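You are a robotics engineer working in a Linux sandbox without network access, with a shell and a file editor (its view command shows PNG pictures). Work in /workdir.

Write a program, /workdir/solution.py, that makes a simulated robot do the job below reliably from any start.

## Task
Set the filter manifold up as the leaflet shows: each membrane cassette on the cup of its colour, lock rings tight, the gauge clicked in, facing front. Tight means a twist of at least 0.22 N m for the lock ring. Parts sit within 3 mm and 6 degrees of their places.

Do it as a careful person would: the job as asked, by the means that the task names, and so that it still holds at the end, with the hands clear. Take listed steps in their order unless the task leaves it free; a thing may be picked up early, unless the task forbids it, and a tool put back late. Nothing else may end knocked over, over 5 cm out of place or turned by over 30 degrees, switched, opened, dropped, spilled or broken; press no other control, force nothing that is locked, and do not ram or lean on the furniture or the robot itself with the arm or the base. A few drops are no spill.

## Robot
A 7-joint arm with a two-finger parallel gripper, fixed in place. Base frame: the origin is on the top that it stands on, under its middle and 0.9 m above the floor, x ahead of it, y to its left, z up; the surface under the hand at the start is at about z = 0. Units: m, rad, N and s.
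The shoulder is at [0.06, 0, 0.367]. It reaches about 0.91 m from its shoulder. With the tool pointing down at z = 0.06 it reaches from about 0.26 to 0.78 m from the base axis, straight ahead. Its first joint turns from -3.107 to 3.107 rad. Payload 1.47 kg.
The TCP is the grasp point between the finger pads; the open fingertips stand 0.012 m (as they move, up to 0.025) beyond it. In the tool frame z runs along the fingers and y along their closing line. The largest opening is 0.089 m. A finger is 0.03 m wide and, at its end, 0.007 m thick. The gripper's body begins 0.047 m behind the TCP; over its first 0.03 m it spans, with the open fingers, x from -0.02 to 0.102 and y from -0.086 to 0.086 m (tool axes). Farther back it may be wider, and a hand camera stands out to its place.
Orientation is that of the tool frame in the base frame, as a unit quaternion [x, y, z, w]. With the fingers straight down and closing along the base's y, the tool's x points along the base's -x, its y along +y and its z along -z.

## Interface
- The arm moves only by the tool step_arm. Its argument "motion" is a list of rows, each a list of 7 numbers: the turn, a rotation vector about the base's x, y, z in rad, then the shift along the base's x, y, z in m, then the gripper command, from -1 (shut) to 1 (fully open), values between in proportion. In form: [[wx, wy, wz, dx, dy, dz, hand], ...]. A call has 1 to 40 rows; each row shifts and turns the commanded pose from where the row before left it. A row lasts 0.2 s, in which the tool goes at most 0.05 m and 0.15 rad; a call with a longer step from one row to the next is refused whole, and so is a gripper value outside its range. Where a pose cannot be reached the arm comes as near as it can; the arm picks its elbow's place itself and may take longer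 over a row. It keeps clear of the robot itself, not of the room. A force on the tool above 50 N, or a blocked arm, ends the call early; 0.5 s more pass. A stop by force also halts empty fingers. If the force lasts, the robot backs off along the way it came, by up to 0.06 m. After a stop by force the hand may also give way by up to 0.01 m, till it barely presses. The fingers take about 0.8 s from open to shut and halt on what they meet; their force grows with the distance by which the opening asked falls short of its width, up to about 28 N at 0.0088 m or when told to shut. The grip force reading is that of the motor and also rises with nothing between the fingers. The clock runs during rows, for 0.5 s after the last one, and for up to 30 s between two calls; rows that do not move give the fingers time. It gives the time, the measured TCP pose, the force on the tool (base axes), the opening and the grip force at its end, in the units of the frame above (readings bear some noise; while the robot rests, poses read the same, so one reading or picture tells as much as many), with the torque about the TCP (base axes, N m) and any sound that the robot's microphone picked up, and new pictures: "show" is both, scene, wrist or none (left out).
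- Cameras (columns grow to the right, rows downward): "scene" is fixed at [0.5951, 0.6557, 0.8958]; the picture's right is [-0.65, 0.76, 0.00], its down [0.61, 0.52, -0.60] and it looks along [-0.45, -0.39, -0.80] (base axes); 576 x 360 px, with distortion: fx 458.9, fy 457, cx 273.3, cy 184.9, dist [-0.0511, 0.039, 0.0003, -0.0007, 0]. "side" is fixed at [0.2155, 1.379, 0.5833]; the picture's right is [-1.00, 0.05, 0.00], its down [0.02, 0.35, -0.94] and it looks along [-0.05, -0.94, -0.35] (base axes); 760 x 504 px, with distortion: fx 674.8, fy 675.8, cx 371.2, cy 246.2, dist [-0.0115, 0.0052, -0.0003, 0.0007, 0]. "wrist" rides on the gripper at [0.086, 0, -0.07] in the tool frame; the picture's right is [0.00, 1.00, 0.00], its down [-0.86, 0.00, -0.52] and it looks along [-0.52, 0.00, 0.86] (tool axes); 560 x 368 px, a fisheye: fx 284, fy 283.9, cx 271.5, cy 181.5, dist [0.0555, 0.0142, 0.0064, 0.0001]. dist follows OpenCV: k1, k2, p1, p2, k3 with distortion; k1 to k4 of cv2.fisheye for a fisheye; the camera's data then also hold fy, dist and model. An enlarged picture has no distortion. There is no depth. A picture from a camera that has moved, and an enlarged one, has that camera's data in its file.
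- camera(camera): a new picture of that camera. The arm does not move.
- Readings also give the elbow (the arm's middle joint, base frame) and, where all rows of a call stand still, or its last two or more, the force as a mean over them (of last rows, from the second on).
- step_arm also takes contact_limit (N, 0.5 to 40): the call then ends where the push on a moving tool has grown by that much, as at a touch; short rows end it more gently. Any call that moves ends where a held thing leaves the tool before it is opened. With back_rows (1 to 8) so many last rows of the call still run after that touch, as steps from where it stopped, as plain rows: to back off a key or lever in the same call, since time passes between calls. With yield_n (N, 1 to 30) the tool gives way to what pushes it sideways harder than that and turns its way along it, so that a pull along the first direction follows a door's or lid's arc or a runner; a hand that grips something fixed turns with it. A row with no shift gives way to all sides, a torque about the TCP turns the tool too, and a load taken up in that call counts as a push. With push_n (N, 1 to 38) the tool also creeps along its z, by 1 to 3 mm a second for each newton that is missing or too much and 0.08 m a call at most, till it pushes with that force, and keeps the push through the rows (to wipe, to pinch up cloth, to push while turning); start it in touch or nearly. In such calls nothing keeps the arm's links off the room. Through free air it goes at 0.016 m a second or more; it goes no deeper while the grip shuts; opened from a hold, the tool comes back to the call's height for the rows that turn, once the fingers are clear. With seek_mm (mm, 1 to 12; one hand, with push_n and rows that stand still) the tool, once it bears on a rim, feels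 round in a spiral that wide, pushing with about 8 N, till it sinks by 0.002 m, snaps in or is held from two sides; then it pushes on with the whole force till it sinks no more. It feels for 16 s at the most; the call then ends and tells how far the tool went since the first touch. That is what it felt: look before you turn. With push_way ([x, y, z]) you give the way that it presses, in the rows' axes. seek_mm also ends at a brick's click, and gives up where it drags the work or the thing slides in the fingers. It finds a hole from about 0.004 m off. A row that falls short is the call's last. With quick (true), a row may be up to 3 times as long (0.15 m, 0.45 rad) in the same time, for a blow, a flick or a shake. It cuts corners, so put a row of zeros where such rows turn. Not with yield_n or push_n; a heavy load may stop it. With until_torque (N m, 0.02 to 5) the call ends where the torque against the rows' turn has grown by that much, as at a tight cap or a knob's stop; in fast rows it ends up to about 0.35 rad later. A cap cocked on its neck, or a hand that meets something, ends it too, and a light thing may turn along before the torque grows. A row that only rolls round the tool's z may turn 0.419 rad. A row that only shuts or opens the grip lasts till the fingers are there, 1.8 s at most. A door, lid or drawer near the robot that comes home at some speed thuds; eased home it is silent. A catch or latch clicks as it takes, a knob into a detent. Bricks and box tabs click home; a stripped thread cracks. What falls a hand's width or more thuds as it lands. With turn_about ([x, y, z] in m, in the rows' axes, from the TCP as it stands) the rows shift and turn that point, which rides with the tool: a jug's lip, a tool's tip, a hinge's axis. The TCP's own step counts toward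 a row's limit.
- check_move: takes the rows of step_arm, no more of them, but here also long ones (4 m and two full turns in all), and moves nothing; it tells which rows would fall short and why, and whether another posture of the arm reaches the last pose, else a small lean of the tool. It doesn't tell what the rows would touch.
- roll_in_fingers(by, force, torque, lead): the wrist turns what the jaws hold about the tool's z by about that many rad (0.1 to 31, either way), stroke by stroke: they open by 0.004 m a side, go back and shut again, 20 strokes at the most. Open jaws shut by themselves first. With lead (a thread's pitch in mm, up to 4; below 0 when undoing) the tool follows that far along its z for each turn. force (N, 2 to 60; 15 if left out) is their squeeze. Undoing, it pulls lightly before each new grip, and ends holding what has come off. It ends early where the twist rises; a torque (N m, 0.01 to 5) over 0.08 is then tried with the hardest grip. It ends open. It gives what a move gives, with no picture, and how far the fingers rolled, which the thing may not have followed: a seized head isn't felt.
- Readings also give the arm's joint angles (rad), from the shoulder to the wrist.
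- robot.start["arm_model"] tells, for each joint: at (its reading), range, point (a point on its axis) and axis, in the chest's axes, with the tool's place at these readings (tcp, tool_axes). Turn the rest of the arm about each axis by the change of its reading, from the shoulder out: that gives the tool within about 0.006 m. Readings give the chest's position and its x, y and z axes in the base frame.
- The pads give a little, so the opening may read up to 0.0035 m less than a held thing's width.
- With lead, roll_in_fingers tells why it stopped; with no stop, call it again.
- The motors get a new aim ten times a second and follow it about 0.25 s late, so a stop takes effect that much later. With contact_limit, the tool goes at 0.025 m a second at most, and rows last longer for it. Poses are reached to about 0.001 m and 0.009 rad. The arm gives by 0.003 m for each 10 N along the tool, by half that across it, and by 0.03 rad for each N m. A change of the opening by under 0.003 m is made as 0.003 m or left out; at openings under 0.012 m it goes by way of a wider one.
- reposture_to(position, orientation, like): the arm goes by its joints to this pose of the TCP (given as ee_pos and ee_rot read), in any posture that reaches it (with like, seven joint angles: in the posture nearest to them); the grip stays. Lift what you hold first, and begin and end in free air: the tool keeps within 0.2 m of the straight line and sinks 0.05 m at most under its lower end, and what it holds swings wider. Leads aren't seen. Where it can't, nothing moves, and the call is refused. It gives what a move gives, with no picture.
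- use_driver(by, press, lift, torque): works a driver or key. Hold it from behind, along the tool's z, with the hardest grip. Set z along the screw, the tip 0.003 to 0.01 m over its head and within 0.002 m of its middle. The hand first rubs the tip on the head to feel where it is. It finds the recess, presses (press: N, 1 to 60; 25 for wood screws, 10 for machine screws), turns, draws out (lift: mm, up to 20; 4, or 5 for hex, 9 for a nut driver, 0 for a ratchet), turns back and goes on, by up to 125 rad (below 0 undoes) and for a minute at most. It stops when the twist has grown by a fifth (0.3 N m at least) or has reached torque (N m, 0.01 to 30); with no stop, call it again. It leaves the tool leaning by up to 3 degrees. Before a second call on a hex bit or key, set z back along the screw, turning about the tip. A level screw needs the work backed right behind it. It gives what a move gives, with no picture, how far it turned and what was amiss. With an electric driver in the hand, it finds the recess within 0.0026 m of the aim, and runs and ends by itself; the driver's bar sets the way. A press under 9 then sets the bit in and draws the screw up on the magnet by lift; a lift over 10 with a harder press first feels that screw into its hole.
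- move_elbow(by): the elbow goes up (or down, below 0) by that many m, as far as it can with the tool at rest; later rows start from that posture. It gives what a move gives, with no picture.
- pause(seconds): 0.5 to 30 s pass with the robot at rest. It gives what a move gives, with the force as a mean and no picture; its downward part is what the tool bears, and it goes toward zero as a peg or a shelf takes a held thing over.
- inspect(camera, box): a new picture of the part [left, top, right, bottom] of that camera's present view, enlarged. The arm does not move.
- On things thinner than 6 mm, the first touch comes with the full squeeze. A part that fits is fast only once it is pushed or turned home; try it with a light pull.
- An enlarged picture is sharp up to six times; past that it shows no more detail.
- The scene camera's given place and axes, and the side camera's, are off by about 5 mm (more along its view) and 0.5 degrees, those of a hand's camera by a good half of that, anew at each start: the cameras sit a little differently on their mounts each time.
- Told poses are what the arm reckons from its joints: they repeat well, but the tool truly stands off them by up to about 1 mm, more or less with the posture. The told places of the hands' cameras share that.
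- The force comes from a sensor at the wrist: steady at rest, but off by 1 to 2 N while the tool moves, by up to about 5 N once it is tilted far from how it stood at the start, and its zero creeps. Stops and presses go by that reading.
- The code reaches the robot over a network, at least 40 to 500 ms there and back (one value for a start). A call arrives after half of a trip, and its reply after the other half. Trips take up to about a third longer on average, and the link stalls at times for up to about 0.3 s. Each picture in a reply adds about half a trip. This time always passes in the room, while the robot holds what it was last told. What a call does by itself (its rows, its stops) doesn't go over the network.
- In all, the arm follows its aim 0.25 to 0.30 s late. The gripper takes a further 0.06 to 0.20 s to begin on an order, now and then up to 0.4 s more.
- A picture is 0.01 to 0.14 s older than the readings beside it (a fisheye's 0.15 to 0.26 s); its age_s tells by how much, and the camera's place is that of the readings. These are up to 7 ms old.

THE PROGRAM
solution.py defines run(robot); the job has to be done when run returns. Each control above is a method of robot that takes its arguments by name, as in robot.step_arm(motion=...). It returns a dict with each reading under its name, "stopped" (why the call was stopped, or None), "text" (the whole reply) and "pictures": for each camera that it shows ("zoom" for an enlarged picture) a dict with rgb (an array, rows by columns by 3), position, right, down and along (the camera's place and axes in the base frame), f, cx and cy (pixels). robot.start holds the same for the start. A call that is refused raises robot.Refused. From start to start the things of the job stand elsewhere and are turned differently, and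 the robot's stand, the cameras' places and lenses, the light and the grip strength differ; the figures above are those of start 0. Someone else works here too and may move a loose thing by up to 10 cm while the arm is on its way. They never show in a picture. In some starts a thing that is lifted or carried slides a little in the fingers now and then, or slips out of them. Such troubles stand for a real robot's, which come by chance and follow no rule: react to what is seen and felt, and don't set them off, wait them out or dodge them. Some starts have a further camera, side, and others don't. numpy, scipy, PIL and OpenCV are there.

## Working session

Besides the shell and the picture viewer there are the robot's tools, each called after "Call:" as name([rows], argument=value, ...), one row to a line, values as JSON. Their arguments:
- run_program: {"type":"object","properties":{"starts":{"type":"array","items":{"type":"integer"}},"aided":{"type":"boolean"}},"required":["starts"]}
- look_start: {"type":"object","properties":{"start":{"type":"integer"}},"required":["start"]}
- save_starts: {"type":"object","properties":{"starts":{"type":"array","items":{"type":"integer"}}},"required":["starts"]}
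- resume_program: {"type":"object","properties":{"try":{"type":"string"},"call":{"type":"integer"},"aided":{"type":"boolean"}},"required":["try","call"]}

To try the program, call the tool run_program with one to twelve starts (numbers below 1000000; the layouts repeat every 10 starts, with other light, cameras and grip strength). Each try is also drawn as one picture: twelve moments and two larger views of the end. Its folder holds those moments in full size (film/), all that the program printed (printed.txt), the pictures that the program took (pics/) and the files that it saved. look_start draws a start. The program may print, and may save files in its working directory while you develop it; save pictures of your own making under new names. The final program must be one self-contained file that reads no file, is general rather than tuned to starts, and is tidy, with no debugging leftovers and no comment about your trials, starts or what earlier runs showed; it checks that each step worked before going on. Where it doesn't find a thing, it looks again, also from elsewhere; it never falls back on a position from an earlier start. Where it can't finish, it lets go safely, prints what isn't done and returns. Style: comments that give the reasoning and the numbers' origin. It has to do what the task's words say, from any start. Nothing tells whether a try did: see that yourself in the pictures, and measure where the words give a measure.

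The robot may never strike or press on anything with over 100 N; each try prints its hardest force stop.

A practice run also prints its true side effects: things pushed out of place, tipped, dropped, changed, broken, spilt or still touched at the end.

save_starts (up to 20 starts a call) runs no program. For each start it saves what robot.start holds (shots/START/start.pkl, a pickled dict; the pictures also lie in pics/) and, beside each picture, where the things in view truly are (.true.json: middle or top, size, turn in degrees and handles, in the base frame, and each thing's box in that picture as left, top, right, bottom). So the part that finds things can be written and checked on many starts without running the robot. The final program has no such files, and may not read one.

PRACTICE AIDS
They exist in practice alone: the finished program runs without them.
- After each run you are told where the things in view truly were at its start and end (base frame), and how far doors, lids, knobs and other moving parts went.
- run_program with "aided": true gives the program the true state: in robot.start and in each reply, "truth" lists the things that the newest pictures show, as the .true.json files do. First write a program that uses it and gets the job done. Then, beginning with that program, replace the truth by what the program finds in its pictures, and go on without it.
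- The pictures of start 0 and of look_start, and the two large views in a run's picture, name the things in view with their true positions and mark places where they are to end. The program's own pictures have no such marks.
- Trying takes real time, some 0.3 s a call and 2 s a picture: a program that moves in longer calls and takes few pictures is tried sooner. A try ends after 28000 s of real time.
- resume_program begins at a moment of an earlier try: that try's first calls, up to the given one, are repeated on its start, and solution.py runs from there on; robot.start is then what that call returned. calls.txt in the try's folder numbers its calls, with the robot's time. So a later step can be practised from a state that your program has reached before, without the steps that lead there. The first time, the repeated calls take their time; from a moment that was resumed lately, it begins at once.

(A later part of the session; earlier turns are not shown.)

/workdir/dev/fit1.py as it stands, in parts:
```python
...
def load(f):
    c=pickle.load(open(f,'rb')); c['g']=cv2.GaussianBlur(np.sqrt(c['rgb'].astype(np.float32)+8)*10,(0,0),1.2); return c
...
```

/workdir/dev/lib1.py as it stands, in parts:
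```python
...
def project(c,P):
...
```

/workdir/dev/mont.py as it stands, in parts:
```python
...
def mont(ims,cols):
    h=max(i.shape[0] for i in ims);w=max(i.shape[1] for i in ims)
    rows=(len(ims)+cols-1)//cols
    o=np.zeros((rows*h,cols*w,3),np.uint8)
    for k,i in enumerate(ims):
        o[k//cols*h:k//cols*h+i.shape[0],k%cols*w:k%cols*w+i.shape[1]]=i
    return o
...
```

View /workdir/dev/v.png

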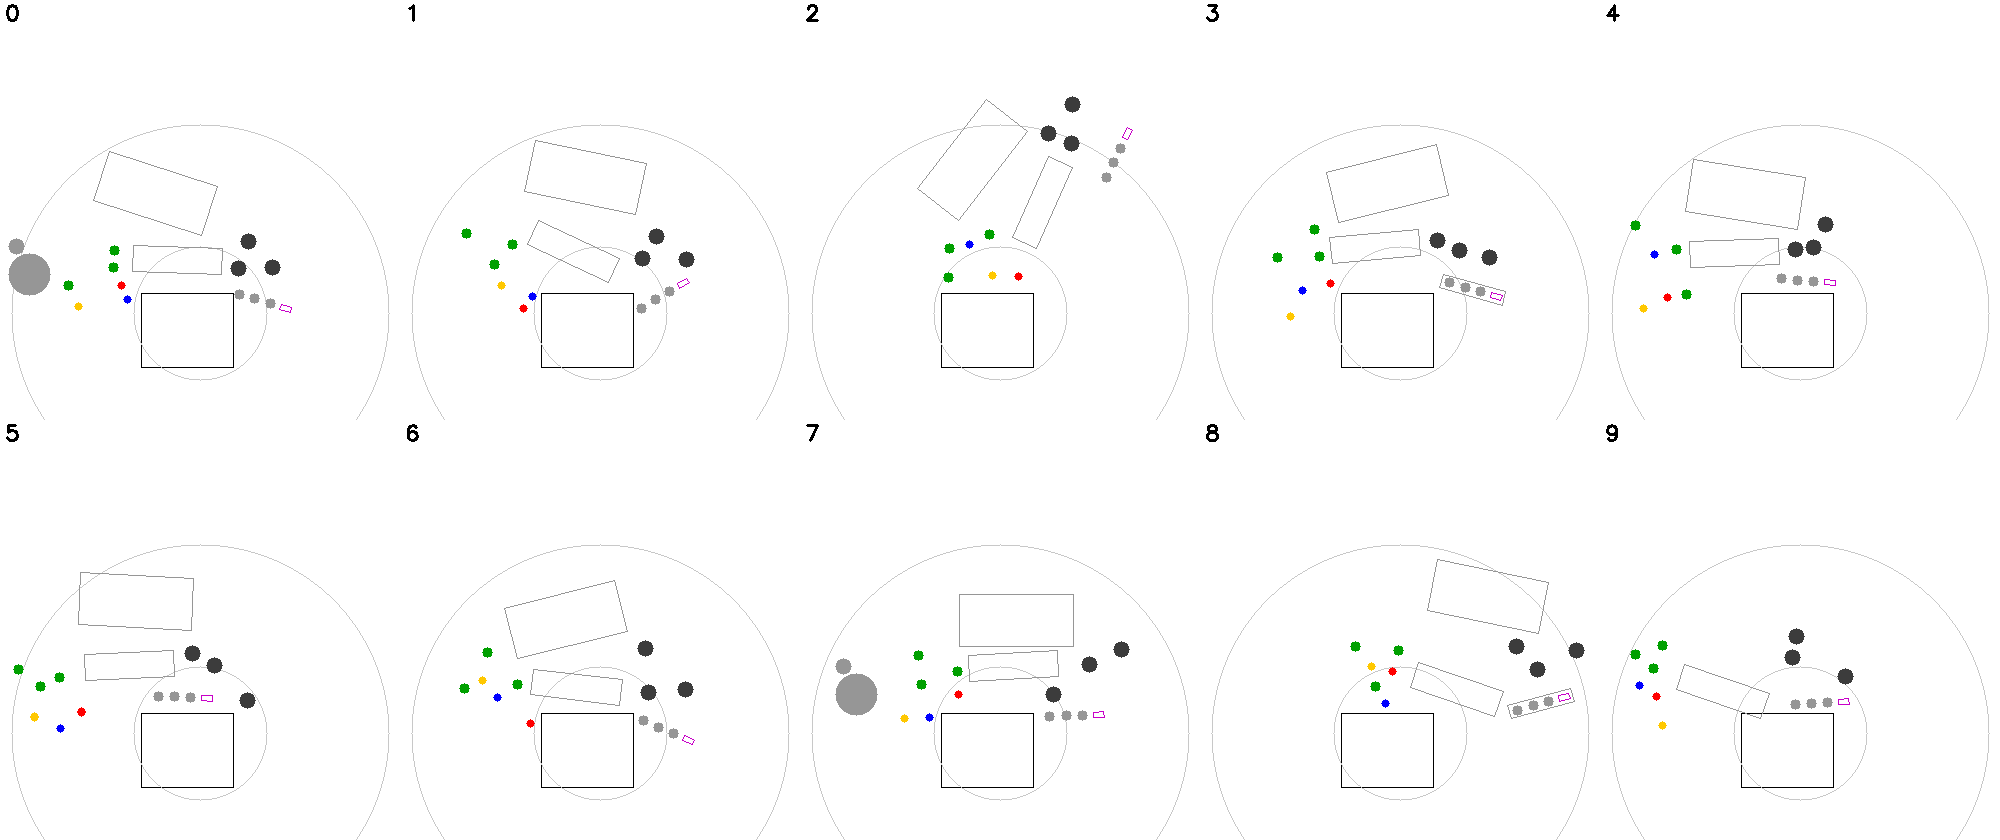

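```bash
mkdir -p /workdir/src; cd /workdir; cat > src/a_head.py <<'E'
"""Set up the three-cup filter manifold in the leaflet's order.

The wrist camera surveys the bench; then supports, cassettes, funnels, lock rings and the gauge are
fitted one by one.  Each part is measured just before it is gripped, again in the fingers, and once
more on its seat.  Lengths are in metres and angles in radians unless a name or comment says mm.
"""
import heapq
from dataclasses import dataclass, field

import cv2
import numpy as np
from scipy.ndimage import maximum_filter
from scipy.optimize import least_squares
from scipy.spatial.transform import Rotation

MM = 0.001
UP = np.array([0.0, 0.0, 1.0])


class Failed(Exception):
    """A step did not work; the text says which and why."""


def unit(v):
    return v / np.maximum(np.linalg.norm(v, axis=-1, keepdims=True), 1e-12)


def wrap(angle):
    return (angle + np.pi) % (2 * np.pi) - np.pi


def turn(axis, angle):
    """Rotation matrices about coordinate axis 0, 1 or 2, for one angle or an array of them."""
    angle = np.asarray(angle, float)
    i, j = (axis + 1) % 3, (axis + 2) % 3
    m = np.zeros(angle.shape + (3, 3))
    m[..., axis, axis] = 1
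    m[..., i, i] = m[..., j, j] = np.cos(angle)
    m[..., j, i] = np.sin(angle)
    m[..., i, j] = -np.sin(angle)
    return m


def rotation(vector):
    return Rotation.from_rotvec(vector).as_matrix()


def rotation_vector(matrix):
    return Rotation.from_matrix(matrix).as_rotvec()


def pose(axes=None, place=None):
    """4 x 4 transforms from axes (as columns) and places; either may be a stack."""
    axes = np.eye(3) if axes is None else np.asarray(axes, float)
    place = np.zeros(3) if place is None else np.asarray(place, float)
    m = np.zeros(np.broadcast_shapes(axes.shape[:-2], place.shape[:-1]) + (4, 4))
    m[..., :3, :3], m[..., :3, 3], m[..., 3, 3] = axes, place, 1
    return m


def shifted(frame, by):
    moved = frame.copy()
    moved[..., :3, 3] += by
    return moved


def carry(frame, points):
    """Points (n x 3) given in a frame, or in each of a stack of frames, in the frame's parent."""
    return np.asarray(points) @ np.swapaxes(frame[..., :3, :3], -1, -2) + frame[..., None, :3, 3]


def angle_between(a, b):
    return np.arccos(np.clip(np.sum(unit(a) * unit(b), axis=-1), -1, 1))
E
cat > src/b_kin.py <<'E'


# ---------------------------------------------------------------------------------------------
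# Kinematics.  The lengths and ranges are those of robot.start["arm_model"].  The joints turn
# about z and y in turn; each entry of LINKS leads from one joint to the next.
# ---------------------------------------------------------------------------------------------
LINKS = np.array([[0.06, 0, 0.367], [0, 0, 0], [0, 0, 0.293], [0.0525, 0, 0],
                  [-0.0775, 0, 0.3425], [0, 0, 0], [-0.076, 0, 0.097]])
SHOULDER = LINKS[0]
FLANGE_TO_TCP = pose(turn(2, np.pi), [0, 0, 0.1498])
JOINT_LOW = np.array([-3.05, -2.02, -3.05, -0.05, -3.05, -1.65, -3.05])
JOINT_HIGH = np.array([3.05, 2.05, 3.05, 3.15, 3.05, 3.1, 3.05])


def link_frames(joints):
    """The frames of the seven links and, last, of the tool, for joint angles (... x 7)."""
    frames, frame = [], np.eye(4)
    for i in range(7):
        frame = frame @ pose(turn(2 - i % 2, joints[..., i]), LINKS[i])
        frames.append(frame)
    return frames + [frame @ FLANGE_TO_TCP]


def solve_joints(tool, last_joint):
    """Closed-form inverse kinematics with the last joint as the free parameter.

    The last joint fixes the wrist's centre, its distance from the shoulder fixes the elbow's bend,
    and the forearm has to be square to the sixth axis.  That leaves two swivels of the elbow times
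    two ways of the shoulder: the result is ... x 4 x 7, with NaN where there is no solution.
    """
    link6 = tool[..., :3, :3] @ turn(2, -np.pi - np.asarray(last_joint))
    reach = tool[..., :3, 3] - link6 @ (LINKS[6] + FLANGE_TO_TCP[:3, 3]) - SHOULDER
    upper, fore = LINKS[2] + LINKS[3], LINKS[4]
    lengths = np.linalg.norm([upper, fore], axis=1)
    found = []
    with np.errstate(invalid="ignore", divide="ignore"):
        bend = np.arccos((np.sum(reach ** 2, -1) - np.sum(lengths ** 2)) / (2 * lengths.prod()))
        q4 = bend + np.arctan2(upper[0], upper[2]) - np.arctan2(fore[0], fore[2])
        chord = upper + turn(1, q4) @ fore
        lead = (q4 - np.arctan2(chord[..., 0], chord[..., 2]))[..., None]
        line, sixth = unit(reach), link6[..., 1]
        along = np.sum(line * sixth, -1, keepdims=True)
        across = unit(sixth - along * line)
        share = -along / np.tan(lead) / np.sqrt(1 - along ** 2)
        for swivel in (1, -1):
            side = share * across + swivel * np.sqrt(1 - share ** 2) * np.cross(line, across)
            forearm, hinge = line * np.cos(lead) + side * np.sin(lead), np.cross(line, side)
            link4 = np.stack([np.cross(hinge, forearm), hinge, forearm], -1)
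            s, w = link4 @ turn(1, -q4), np.swapaxes(link4, -1, -2) @ link6
            q5, q6 = np.arctan2(-w[..., 0, 1], w[..., 1, 1]), np.arctan2(-w[..., 2, 0], w[..., 2, 2])
            for way in (1, -1):
                q1 = np.arctan2(way * s[..., 1, 2], way * s[..., 0, 2])
                q2 = way * np.arccos(np.clip(s[..., 2, 2], -1, 1))
                q3 = np.arctan2(way * s[..., 2, 1], -way * s[..., 2, 0])
                found.append(np.stack(np.broadcast_arrays(q1, q2, q3, q4, q5, q6, wrap(last_joint)), -1))
    return np.stack(found, -2)


def joint_room(joints):
    """How far the nearest joint is from the end of its range (negative beyond it)."""
    return np.nan_to_num(np.minimum(joints - JOINT_LOW, JOINT_HIGH - joints).min(-1), nan=-1.0)
E
cat > dev/t.py <<'E'
import pickle,glob,json,sys
exec(open('src/a_head.py').read()+open('src/b_kin.py').read())
sys.path.insert(0,'dev'); from lib1 import project
rng=np.random.default_rng(0)
q=rng.uniform(JOINT_LOW,JOINT_HIGH,(1000,7)); q[:,3]=rng.uniform(.5,3.1,1000)
T=link_frames(q)[-1]; Q=solve_joints(T,q[:,6])
print(np.nanmin(np.abs(Q-q[:,None]).max(-1),1).max())
s=pickle.load(open('shots/0/start.pkl','rb')); print(s['arm_model'])
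ims=[]
for n in range(20):
    s=pickle.load(open(f'shots/{n}/start.pkl','rb')); F=link_frames(np.array(s['joint angles']))
    for k,c in s['pictures'].items():
        if k=='wrist': continue
        P=np.array([f[:3,3] for f in F]); u=project(c,P); H,W=c['rgb'].shape[:2]
        print(n,k,s['joint angles'],((u>0)&(u<[W,H])).all(1).astype(int))
E
python3 dev/t.py
```

```text
1.7286172493413687e-12
{'at': [1.15104, -0.2152, 0.1199, 2.38272, 0.03072, 0.9725, -1.89072], 'range': [[-3.05433, 3.05433], [-2.02458, 2.05949], [-3.05433, 3.05433], [-0.05236, 3.15905], [-3.05433, 3.05433], [-1.65806, 3.10669], [-3.05433, 3.05433]], 'point': [[0.06, 0.0, 0.0], [0.06, 0.0, 0.0], [0.0345, -0.0571, 0.2863], [0.0495, -0.0081, 0.2974], [0.15, 0.3028, 0.1686], [0.15, 0.3028, 0.1686], [0.1739, 0.3749, 0.0716]], 'axis': [[0.0, 0.0, 1.0], [-0.9132, 0.4075, 0.0], [-0.087, -0.195, 0.9769], [-0.9543, 0.2978, -0.0256], [0.2599, 0.7845, -0.563], [-0.9493, 0.3144, -0.0001], [0.0002, 0.0001, -1.0]], 'slides': [False, False, False, False, False, False, False], 'tcp': [0.1739, 0.3749, -0.0782], 'tool_axes': [[-1.0, -0.0002, -0.0002], [-0.0002, 1.0, 0.0001], [0.0002, 0.0001, -1.0]]}
0 scene [1.152, -0.215, 0.12, 2.382, 0.031, 0.972, -1.89] [1 1 0 0 1 1 1 1]
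0 side [1.152, -0.215, 0.12, 2.382, 0.031, 0.972, -1.89] [1 1 0 0 1 1 1 1]
1 scene [1.656, -0.639, -1.129, 2.208, -0.592, 1.293, -2.342] [1 1 0 0 0 0 0 1]
1 side [1.656, -0.639, -1.129, 2.208, -0.592, 1.293, -2.342] [1 1 1 1 0 0 1 1]
2 scene [1.627, -0.611, -1.171, 2.135, -0.578, 1.319, -2.447] [1 1 0 0 0 0 1 1]
2 side [1.627, -0.611, -1.171, 2.135, -0.578, 1.319, -2.447] [1 1 0 0 0 0 0 1]
3 scene [-1.833, -0.941, 1.279, 2.272, 0.911, 1.367, 2.149] [1 1 0 0 0 0 0 1]
3 side [-1.833, -0.941, 1.279, 2.272, 0.911, 1.367, 2.149] [1 1 0 0 0 0 1 1]
4 scene [1.299, -0.536, -0.764, 2.264, -0.375, 1.3, -2.428] [1 1 0 0 0 0 1 1]
4 side [1.299, -0.536, -0.764, 2.264, -0.375, 1.3, -2.428] [0 0 0 0 0 0 0 1]
5 scene [0.433, 0.007, 0.129, 2.026, -0.002, 1.108, -2.578] [1 1 0 0 0 0 0 1]
5 side [0.433, 0.007, 0.129, 2.026, -0.002, 1.108, -2.578] [1 1 0 0 1 1 1 1]
6 scene [1.236, -0.258, -0.705, 2.265, -0.188, 1.084, -2.506] [1 1 0 0 1 1 1 1]
6 side [1.236, -0.258, -0.705, 2.265, -0.188, 1.084, -2.506] [1 1 1 0 0 0 1 1]
7 scene [-1.693, 0.948, 1.957, 2.262, -0.864, 1.438, -2.496] [1 1 0 0 0 0 1 1]
7 side [-1.693, 0.948, 1.957, 2.262, -0.864, 1.438, -2.496] [1 1 1 1 1 1 1 1]
8 scene [-1.651, 0.796, 1.895, 2.143, -0.761, 1.382, -2.597] [1 1 1 0 0 0 0 1]
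8 side [-1.651, 0.796, 1.895, 2.143, -0.761, 1.382, -2.597] [1 1 0 0 0 0 1 1]
9 scene [1.136, -0.138, 0.119, 2.253, 0.019, 1.026, -1.899] [1 1 0 0 1 1 1 1]
9 side [1.136, -0.138, 0.119, 2.253, 0.019, 1.026, -1.899] [1 1 0 0 1 1 1 1]
10 scene [1.466, -0.752, -1.093, 2.194, -0.667, 1.4, -2.501] [1 1 0 0 1 1 1 1]
10 side [1.466, -0.752, -1.093, 2.194, -0.667, 1.4, -2.501] [1 1 1 1 0 0 1 1]
11 scene [-1.71, -0.937, 1.248, 2.264, 0.89, 1.388, 2.267] [1 1 0 0 0 0 1 1]
11 side [-1.71, -0.937, 1.248, 2.264, 0.89, 1.388, 2.267] [1 1 1 1 1 1 1 1]
12 scene [-1.861, -0.883, 1.215, 2.225, 0.827, 1.4, 2.135] [1 1 0 0 0 0 1 1]
12 side [-1.861, -0.883, 1.215, 2.225, 0.827, 1.4, 2.135] [0 0 0 0 0 0 1 1]
13 scene [-0.478, -0.38, 0.093, 2.37, 0.037, 1.15, 2.733] [1 1 0 0 1 1 1 1]
13 side [-0.478, -0.38, 0.093, 2.37, 0.037, 1.15, 2.733] [0 0 0 0 0 0 0 1]
14 scene [1.529, 0.178, 0.138, 1.874, -0.031, 1.091, -1.466] [1 1 0 0 0 0 1 1]
14 side [1.529, 0.178, 0.138, 1.874, -0.031, 1.091, -1.466] [1 1 1 1 1 1 1 1]
15 scene [1.56, -0.171, 0.108, 2.1, 0.019, 1.21, -1.484] [1 1 0 0 0 0 1 1]
15 side [1.56, -0.171, 0.108, 2.1, 0.019, 1.21, -1.484] [1 1 0 0 1 1 1 1]
16 scene [0.747, 0.054, 0.103, 1.871, -0.005, 1.216, -2.29] [1 1 0 0 0 0 0 1]
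16 side [0.747, 0.054, 0.103, 1.871, -0.005, 1.216, -2.29] [1 1 1 1 1 1 1 1]
17 scene [0.778, -0.316, 0.131, 2.286, 0.044, 1.168, -2.257] [1 1 0 0 0 0 0 1]
17 side [0.778, -0.316, 0.131, 2.286, 0.044, 1.168, -2.257] [1 1 1 1 0 0 1 1]
18 scene [-1.349, -0.295, 0.096, 2.36, 0.031, 1.079, 1.869] [1 1 0 0 1 1 1 1]
18 side [-1.349, -0.295, 0.096, 2.36, 0.031, 1.079, 1.869] [1 1 0 0 0 0 0 1]
19 scene [1.632, -0.372, 0.073, 2.321, 0.026, 1.19, -1.454] [1 1 0 0 0 0 0 1]
19 side [1.632, -0.372, 0.073, 2.321, 0.026, 1.19, -1.454] [1 1 0 0 1 1 1 1]
```

```bash
cd /workdir; cat > dev/t.py <<'E'
import pickle,glob,json,sys
exec(open('src/a_head.py').read()+open('src/b_kin.py').read())
sys.path.insert(0,'dev'); from lib1 import project; from mont import mont
ARM=[(0,(0,0,-.08),.048),(0,(0,0,0),.05),(0,(0,.035,0),.05),(1,(0,.045,0),.05),(1,(0,.04,.07),.045),(1,(0,.01,.13),.045),(1,(0,0,.19),.045),
(2,(.01,0,-.04),.045),(2,(.0525,0,0),.046),(2,(.0525,-.035,0),.046),(3,(0,.045,0),.045),(3,(-.04,.045,.05),.042),(3,(-.0775,.01,.11),.04),(3,(-.0775,0,.17),.04),
(4,(0,0,-.11),.04),(4,(0,.03,-.06),.04),(4,(0,.03,0),.04),(5,(0,0,0),.04),(5,(-.076,0,.0),.04),(5,(-.076,0,.05),.04)]
ims=[]
for n in (7,11,14,16):
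    s=pickle.load(open(f'shots/{n}/start.pkl','rb')); F=link_frames(np.array(s['joint angles']))
    c=s['pictures']['side']; im=c['rgb'][...,::-1].copy(); im=cv2.resize(im,None,fx=2,fy=2,interpolation=cv2.INTER_CUBIC)
    P=np.array([carry(F[i],[p])[0] for i,p,r in ARM]); u=project(c,P)*2
    for (i,p,r),x,X in zip(ARM,u,P):
        cv2.circle(im,tuple(int(a) for a in x),int(2*r*c['f']/((X-c['position'])@c['along'])),[(0,0,255),(0,160,0),(255,0,0)][i%3],1)
    lo=np.maximum(u.min(0)-90,0).astype(int); hi=(u.max(0)+90).astype(int)
    ims.append(im[lo[1]:hi[1]+60,lo[0]:hi[0]])
cv2.imwrite('dev/v.png',mont(ims,2))
E
python3 dev/t.py
```

```text
(no output)
```

View /workdir/dev/v.png

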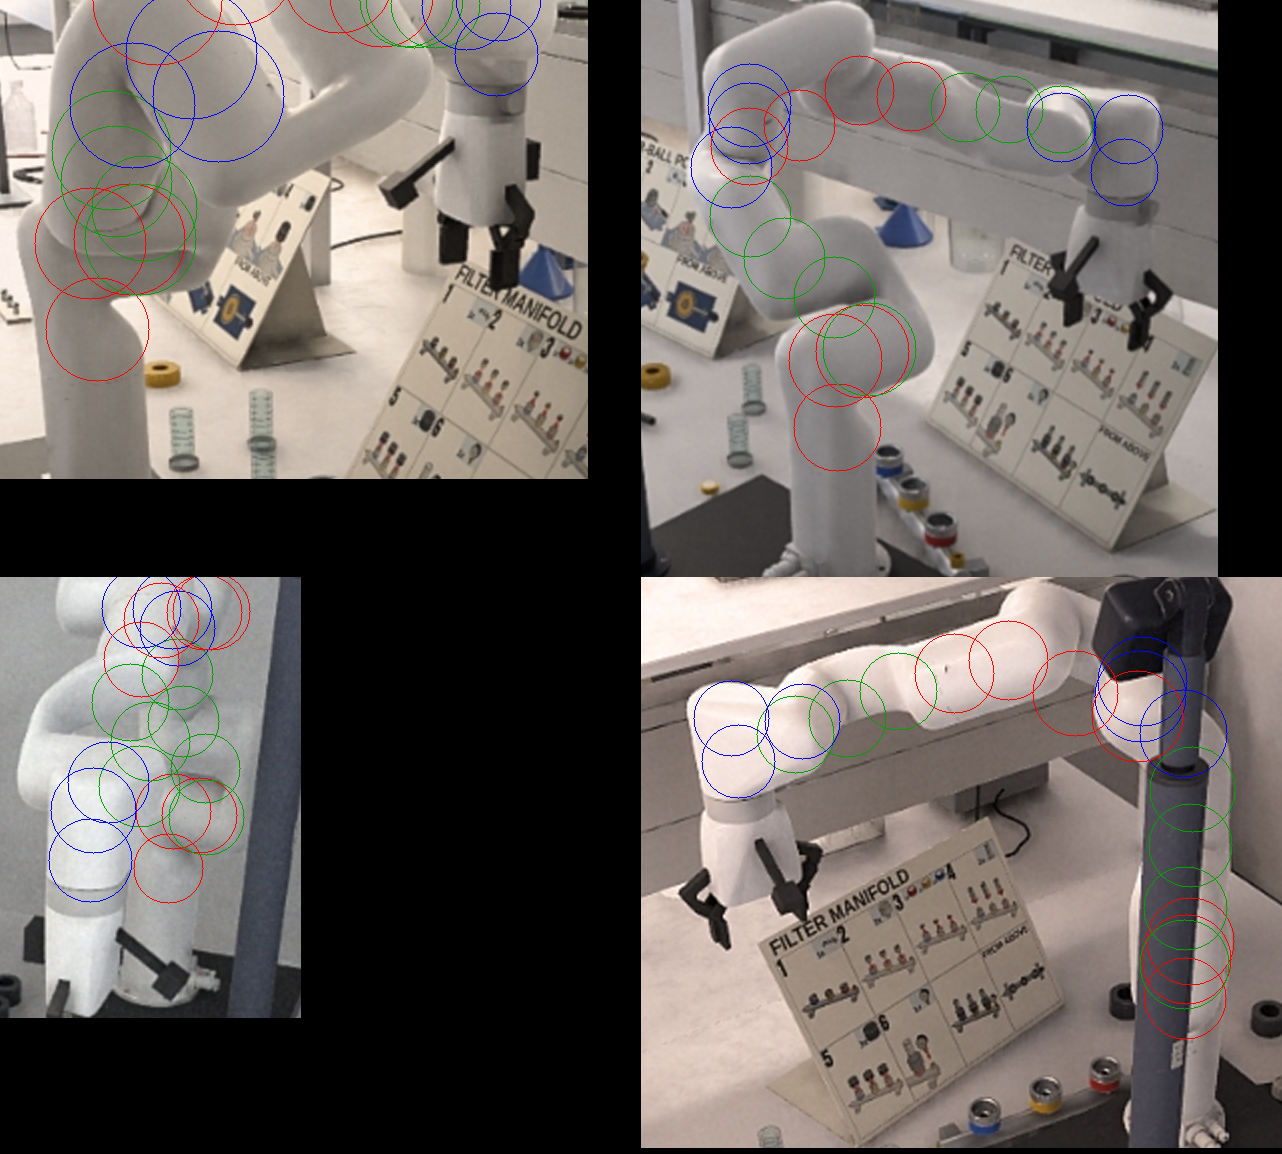

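```bash
cd /workdir; cat src/a_head.py src/b_kin.py > solution.py; cat >> solution.py <<'E'
import pickle
np.set_printoptions(precision=3,suppress=True,linewidth=200)
def run(robot):
    c=robot.start['pictures']['side']; az=np.arctan2(c['position'][1],c['position'][0]-.06); print(az,c['position'])
    def go(q,name=None):
        q=np.array(q,float); T=link_frames(q)[-1]
        try:
            r=robot.reposture_to(position=T[:3,3].tolist(),orientation=Rotation.from_matrix(T[:3,:3]).as_quat().tolist(),like=q.tolist())
            print(q,T[:3,3],'->',np.array(r['joint angles'])-q,r['time_s'],r['stopped'])
            if name:
                p=robot.camera(camera='side')['pictures']['side']; p['q']=r['joint angles']; pickle.dump(p,open(name+'.pkl','wb'))
        except robot.Refused as e: print(q,T[:3,3],'refused',str(e)[:200])
    robot.step_arm(motion=[[0,0,0,0,0,.04,1]]*3)
    go([0,-.3,0,2.2,0,1.24,0])
    go([wrap(az+np.pi/2),-.3,0,2.2,0,1.24,0],'a0')
    go([-1.3,-.3,0,2.2,0,1.24,0])
    go([max(az,-2.3),-.3,0,2.2,0,1.24,0],'a1')
    go([max(az,-2.3),0.2,0,2.0,0,.94,0],'a2')
    go([-1.3,0.2,0,2.0,0,.94,0])
    for q4 in (2.8,2.9,3.0,3.05,3.1,3.14):
        go([-1.3,-.45,0,q4,0,np.pi+.45-q4,0])
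    go([-1.3,-.2,0,2.5,0,.84,0])
    go([-1.3,-.2,0,2.5,1.5,.84,0])
    go([-1.3,-.2,0,2.5,1.5,0,0])
    go([-1.3,-.2,0,2.5,2.9,-.84,0],'a3')
    go([-1.3,.1,0,2.5,3.0,-.54,0])
    go([-1.3,.1,0,2.7,3.0,-.34,3.0])
    go([-1.3,.1,0,2.7,0,.34,0])
E
```

```text
(no output)
```

Call:
run_program(starts=[11])

```text
start 11: the program ran to its end; ended at 40 s after 24 calls; force stops 0; side effects: none; picture: runs/019_start11/film.png
truly, at the start (base frame, m): filter manifold middle [0.291, 0.098, 0.038], turned -115.0 degrees; filter support middle [0.081, -0.153, 0.023], turned -60.0 degrees; blue membrane cassette middle [0.125, 0.249, 0.006], turned -86.0 degrees; filter funnel middle [0.317, 0.324, 0.038], turned -77.0 degrees; filter support middle [0.112, -0.205, 0.023], turned -60.0 degrees; yellow membrane cassette middle [0.164, 0.363, 0.006], turned -94.0 degrees; filter funnel middle [0.243, 0.39, 0.038], turned -67.0 degrees; filter support middle [0.142, -0.256, 0.023], turned -60.0 degrees; red membrane cassette middle [0.079, 0.284, 0.006], turned -56.0 degrees; filter funnel middle [0.359, 0.493, 0.038], turned -115.0 degrees; lock ring middle [0.266, -0.159, 0.016], turned -102.0 degrees; lock ring middle [0.348, -0.21, 0.016], turned -67.0 degrees; lock ring middle [0.261, -0.322, 0.016], turned -107.0 degrees; vacuum gauge middle [0.173, -0.308, 0.04], turned -60.0 degrees; filter manifold leaflet middle [0.565, 0.055, 0.133], turned -102.0 degrees
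truly, at the end (base frame, m): filter manifold middle [0.291, 0.098, 0.038], turned -115.0 degrees; filter support middle [0.081, -0.153, 0.023], turned -60.0 degrees; blue membrane cassette middle [0.125, 0.249, 0.006], turned -86.0 degrees; filter funnel middle [0.317, 0.324, 0.038], turned -77.0 degrees; filter support middle [0.112, -0.205, 0.023], turned -60.0 degrees; yellow membrane cassette middle [0.164, 0.363, 0.006], turned -94.0 degrees; filter funnel middle [0.243, 0.39, 0.038], turned -67.0 degrees; filter support middle [0.142, -0.256, 0.023], turned -60.0 degrees; red membrane cassette middle [0.079, 0.284, 0.006], turned -56.0 degrees; filter funnel middle [0.359, 0.493, 0.038], turned -115.0 degrees; lock ring middle [0.266, -0.159, 0.016], turned -102.0 degrees; lock ring middle [0.348, -0.21, 0.016], turned -67.0 degrees; lock ring middle [0.261, -0.322, 0.016], turned -107.0 degrees; vacuum gauge middle [0.173, -0.308, 0.04], turned -60.0 degrees; stem holder middle [0.127, -0.231, 0.01], turned -60.0 degrees
 0.    1.24  0.  ] [0.449 0.    0.378] -> [-0.005  0.     0.005  0.001  0.     0.001 -0.002] 4.7 None
[-0.755 -0.3    0.     2.2    0.     1.24   0.   ] [ 0.343 -0.267  0.378] -> [ 0.027  0.    -0.023  0.001 -0.007 -0.003  0.002] 7.1 None
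[-1.3  -0.3   0.    2.2   0.    1.24  0.  ] [ 0.164 -0.375  0.378] -> [ 0.047  0.002 -0.042 -0.001 -0.01   0.004  0.014] 8.6 None
[-2.3  -0.3   0.    2.2   0.    1.24  0.  ] [-0.199 -0.29   0.378] -> [ 0.071 -0.004 -0.066  0.003 -0.016 -0.003  0.016] 10.6 None
[-2.3   0.2   0.    2.    0.    0.94  0.  ] [-0.279 -0.379  0.258] -> [ 0.108  0.001 -0.115 -0.002  0.03   0.004 -0.021] 12.1 None
[-1.3   0.2   0.    2.    0.    0.94  0.  ] [ 0.196 -0.49   0.258] -> [ 0.014  0.002 -0.017 -0.003  0.005  0.002 -0.005] 14.9 None
[-1.3   -0.45   0.     2.8    0.     0.792  0.   ] [ 0.139 -0.283  0.221] -> [ 0.042 -0.002 -0.049  0.001 -0.03  -0.001  0.019] 16.6 None
[-1.3   -0.45   0.     2.9    0.     0.692  0.   ] [ 0.133 -0.264  0.192] -> [ 0.045  0.    -0.051 -0.003 -0.033  0.003  0.026] 18.3 None
[-1.3   -0.45   0.     3.     0.     0.592  0.   ] [ 0.127 -0.242  0.166] -> [ 0.042  0.001 -0.056 -0.003 -0.042  0.001  0.028] 19.2 None
[-1.3   -0.45   0.     3.05   0.     0.542  0.   ] [ 0.124 -0.23   0.153] -> [ 0.04  -0.004 -0.056 -0.001 -0.047  0.004  0.03 ] 20.1 None
[-1.3   -0.45   0.     3.1    0.     0.492  0.   ] [ 0.12  -0.218  0.142] -> [ 0.04   0.    -0.056  0.    -0.051  0.002  0.035] 20.9 None
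[-1.3   -0.45   0.     3.14   0.     0.452  0.   ] [ 0.118 -0.207  0.133] -> [ 0.012  0.003 -0.019 -0.002 -0.017  0.     0.012] 21.8 None
[-1.3  -0.2   0.    2.5   0.    0.84  0.  ] [ 0.161 -0.363  0.248] -> [ 0.045  0.005 -0.044 -0.006 -0.01   0.005  0.01 ] 23.3 None
[-1.3  -0.2   0.    2.5   1.5   0.84  0.  ] [ 0.311 -0.407  0.34 ] -> [ 0.063 -0.002 -0.056 -0.001 -0.006 -0.014  0.003] 25.8 None
[-1.3 -0.2  0.   2.5  1.5  0.   0. ] [ 0.117 -0.49   0.334] -> [ 0.019 -0.002 -0.021  0.005 -0.023  0.002  0.019] 27.5 None
[-1.3  -0.2   0.    2.5   2.9  -0.84  0.  ] [ 0.067 -0.236  0.252] -> [ 0.059  0.001 -0.049 -0.001 -0.015 -0.005  0.017] 29.9 None
[-1.3   0.1   0.    2.5   3.   -0.54  0.  ] [ 0.101 -0.249  0.154] -> [ 0.082  0.003 -0.087 -0.004  0.018 -0.005 -0.023] 31.1 None
[-1.3   0.1   0.    2.7   3.   -0.34  3.  ] [ 0.091 -0.194  0.11 ] -> [ 0.185  0.005 -0.201 -0.005  0.058 -0.004 -0.068] 35.3 None
[-1.3   0.1   0.    2.7   0.    0.34  0.  ] [ 0.152 -0.333  0.11 ] -> [ 0.019  0.001 -0.016  0.    -0.005 -0.001  0.005] 39.5 None
```

```bash
cd /workdir; cat > dev/t.py <<'E'
import pickle,glob,json,sys
exec(open('src/a_head.py').read()+open('src/b_kin.py').read())
sys.path.insert(0,'dev'); from lib1 import project; from mont import mont
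ARM=[(0,(0,0,-.08),.046),(0,(0,.0,0),.05),(0,(0,.05,0),.048),(1,(0,.09,0),.046),(1,(0,.085,.06),.044),(1,(0,.06,.11),.044),(1,(0,.01,.16),.044),(1,(0,0,.20),.044),
(2,(.02,0,-.04),.043),(2,(.0525,0,0),.044),(2,(.0525,-.04,0),.044),(3,(0,-.08,0),.042),(3,(-.04,-.075,.04),.04),(3,(-.0775,-.05,.08),.038),(3,(-.0775,-.01,.12),.038),(3,(-.0775,0,.17),.038),
(4,(0,0,-.12),.038),(4,(0,.03,-.07),.034),(4,(0,.055,0),.036),(5,(0,0,0),.04),(5,(-.076,0,.0),.04),(5,(-.076,0,.05),.04)]
ims=[]
for n in range(4):
    c=pickle.load(open(f'runs/019_start11/a{n}.pkl','rb')); F=link_frames(np.array(c['q']))
    k=2.2; im=c['rgb'][...,::-1].copy(); im=cv2.resize(im,None,fx=k,fy=k,interpolation=cv2.INTER_CUBIC)
    P=np.array([carry(F[i],[p])[0] for i,p,r in ARM]); u=project(c,P)*k
    for (i,p,r),x,X in zip(ARM,u,P):
        cv2.circle(im,tuple(int(a) for a in x),int(k*r*c['f']/((X-c['position'])@c['along'])),[(0,0,255),(0,160,0),(255,0,0)][i%3],1)
    lo=np.maximum(u.min(0)-90,0).astype(int); hi=(u.max(0)+90).astype(int)
    ims.append(im[lo[1]:hi[1]+160,lo[0]:hi[0]])
h=max(i.shape[0] for i in ims)
cv2.imwrite('dev/v.png',np.hstack([cv2.copyMakeBorder(i,0,h-i.shape[0],0,0,0) for i in ims]))
E
python3 dev/t.py
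```

```text
(no output)
```

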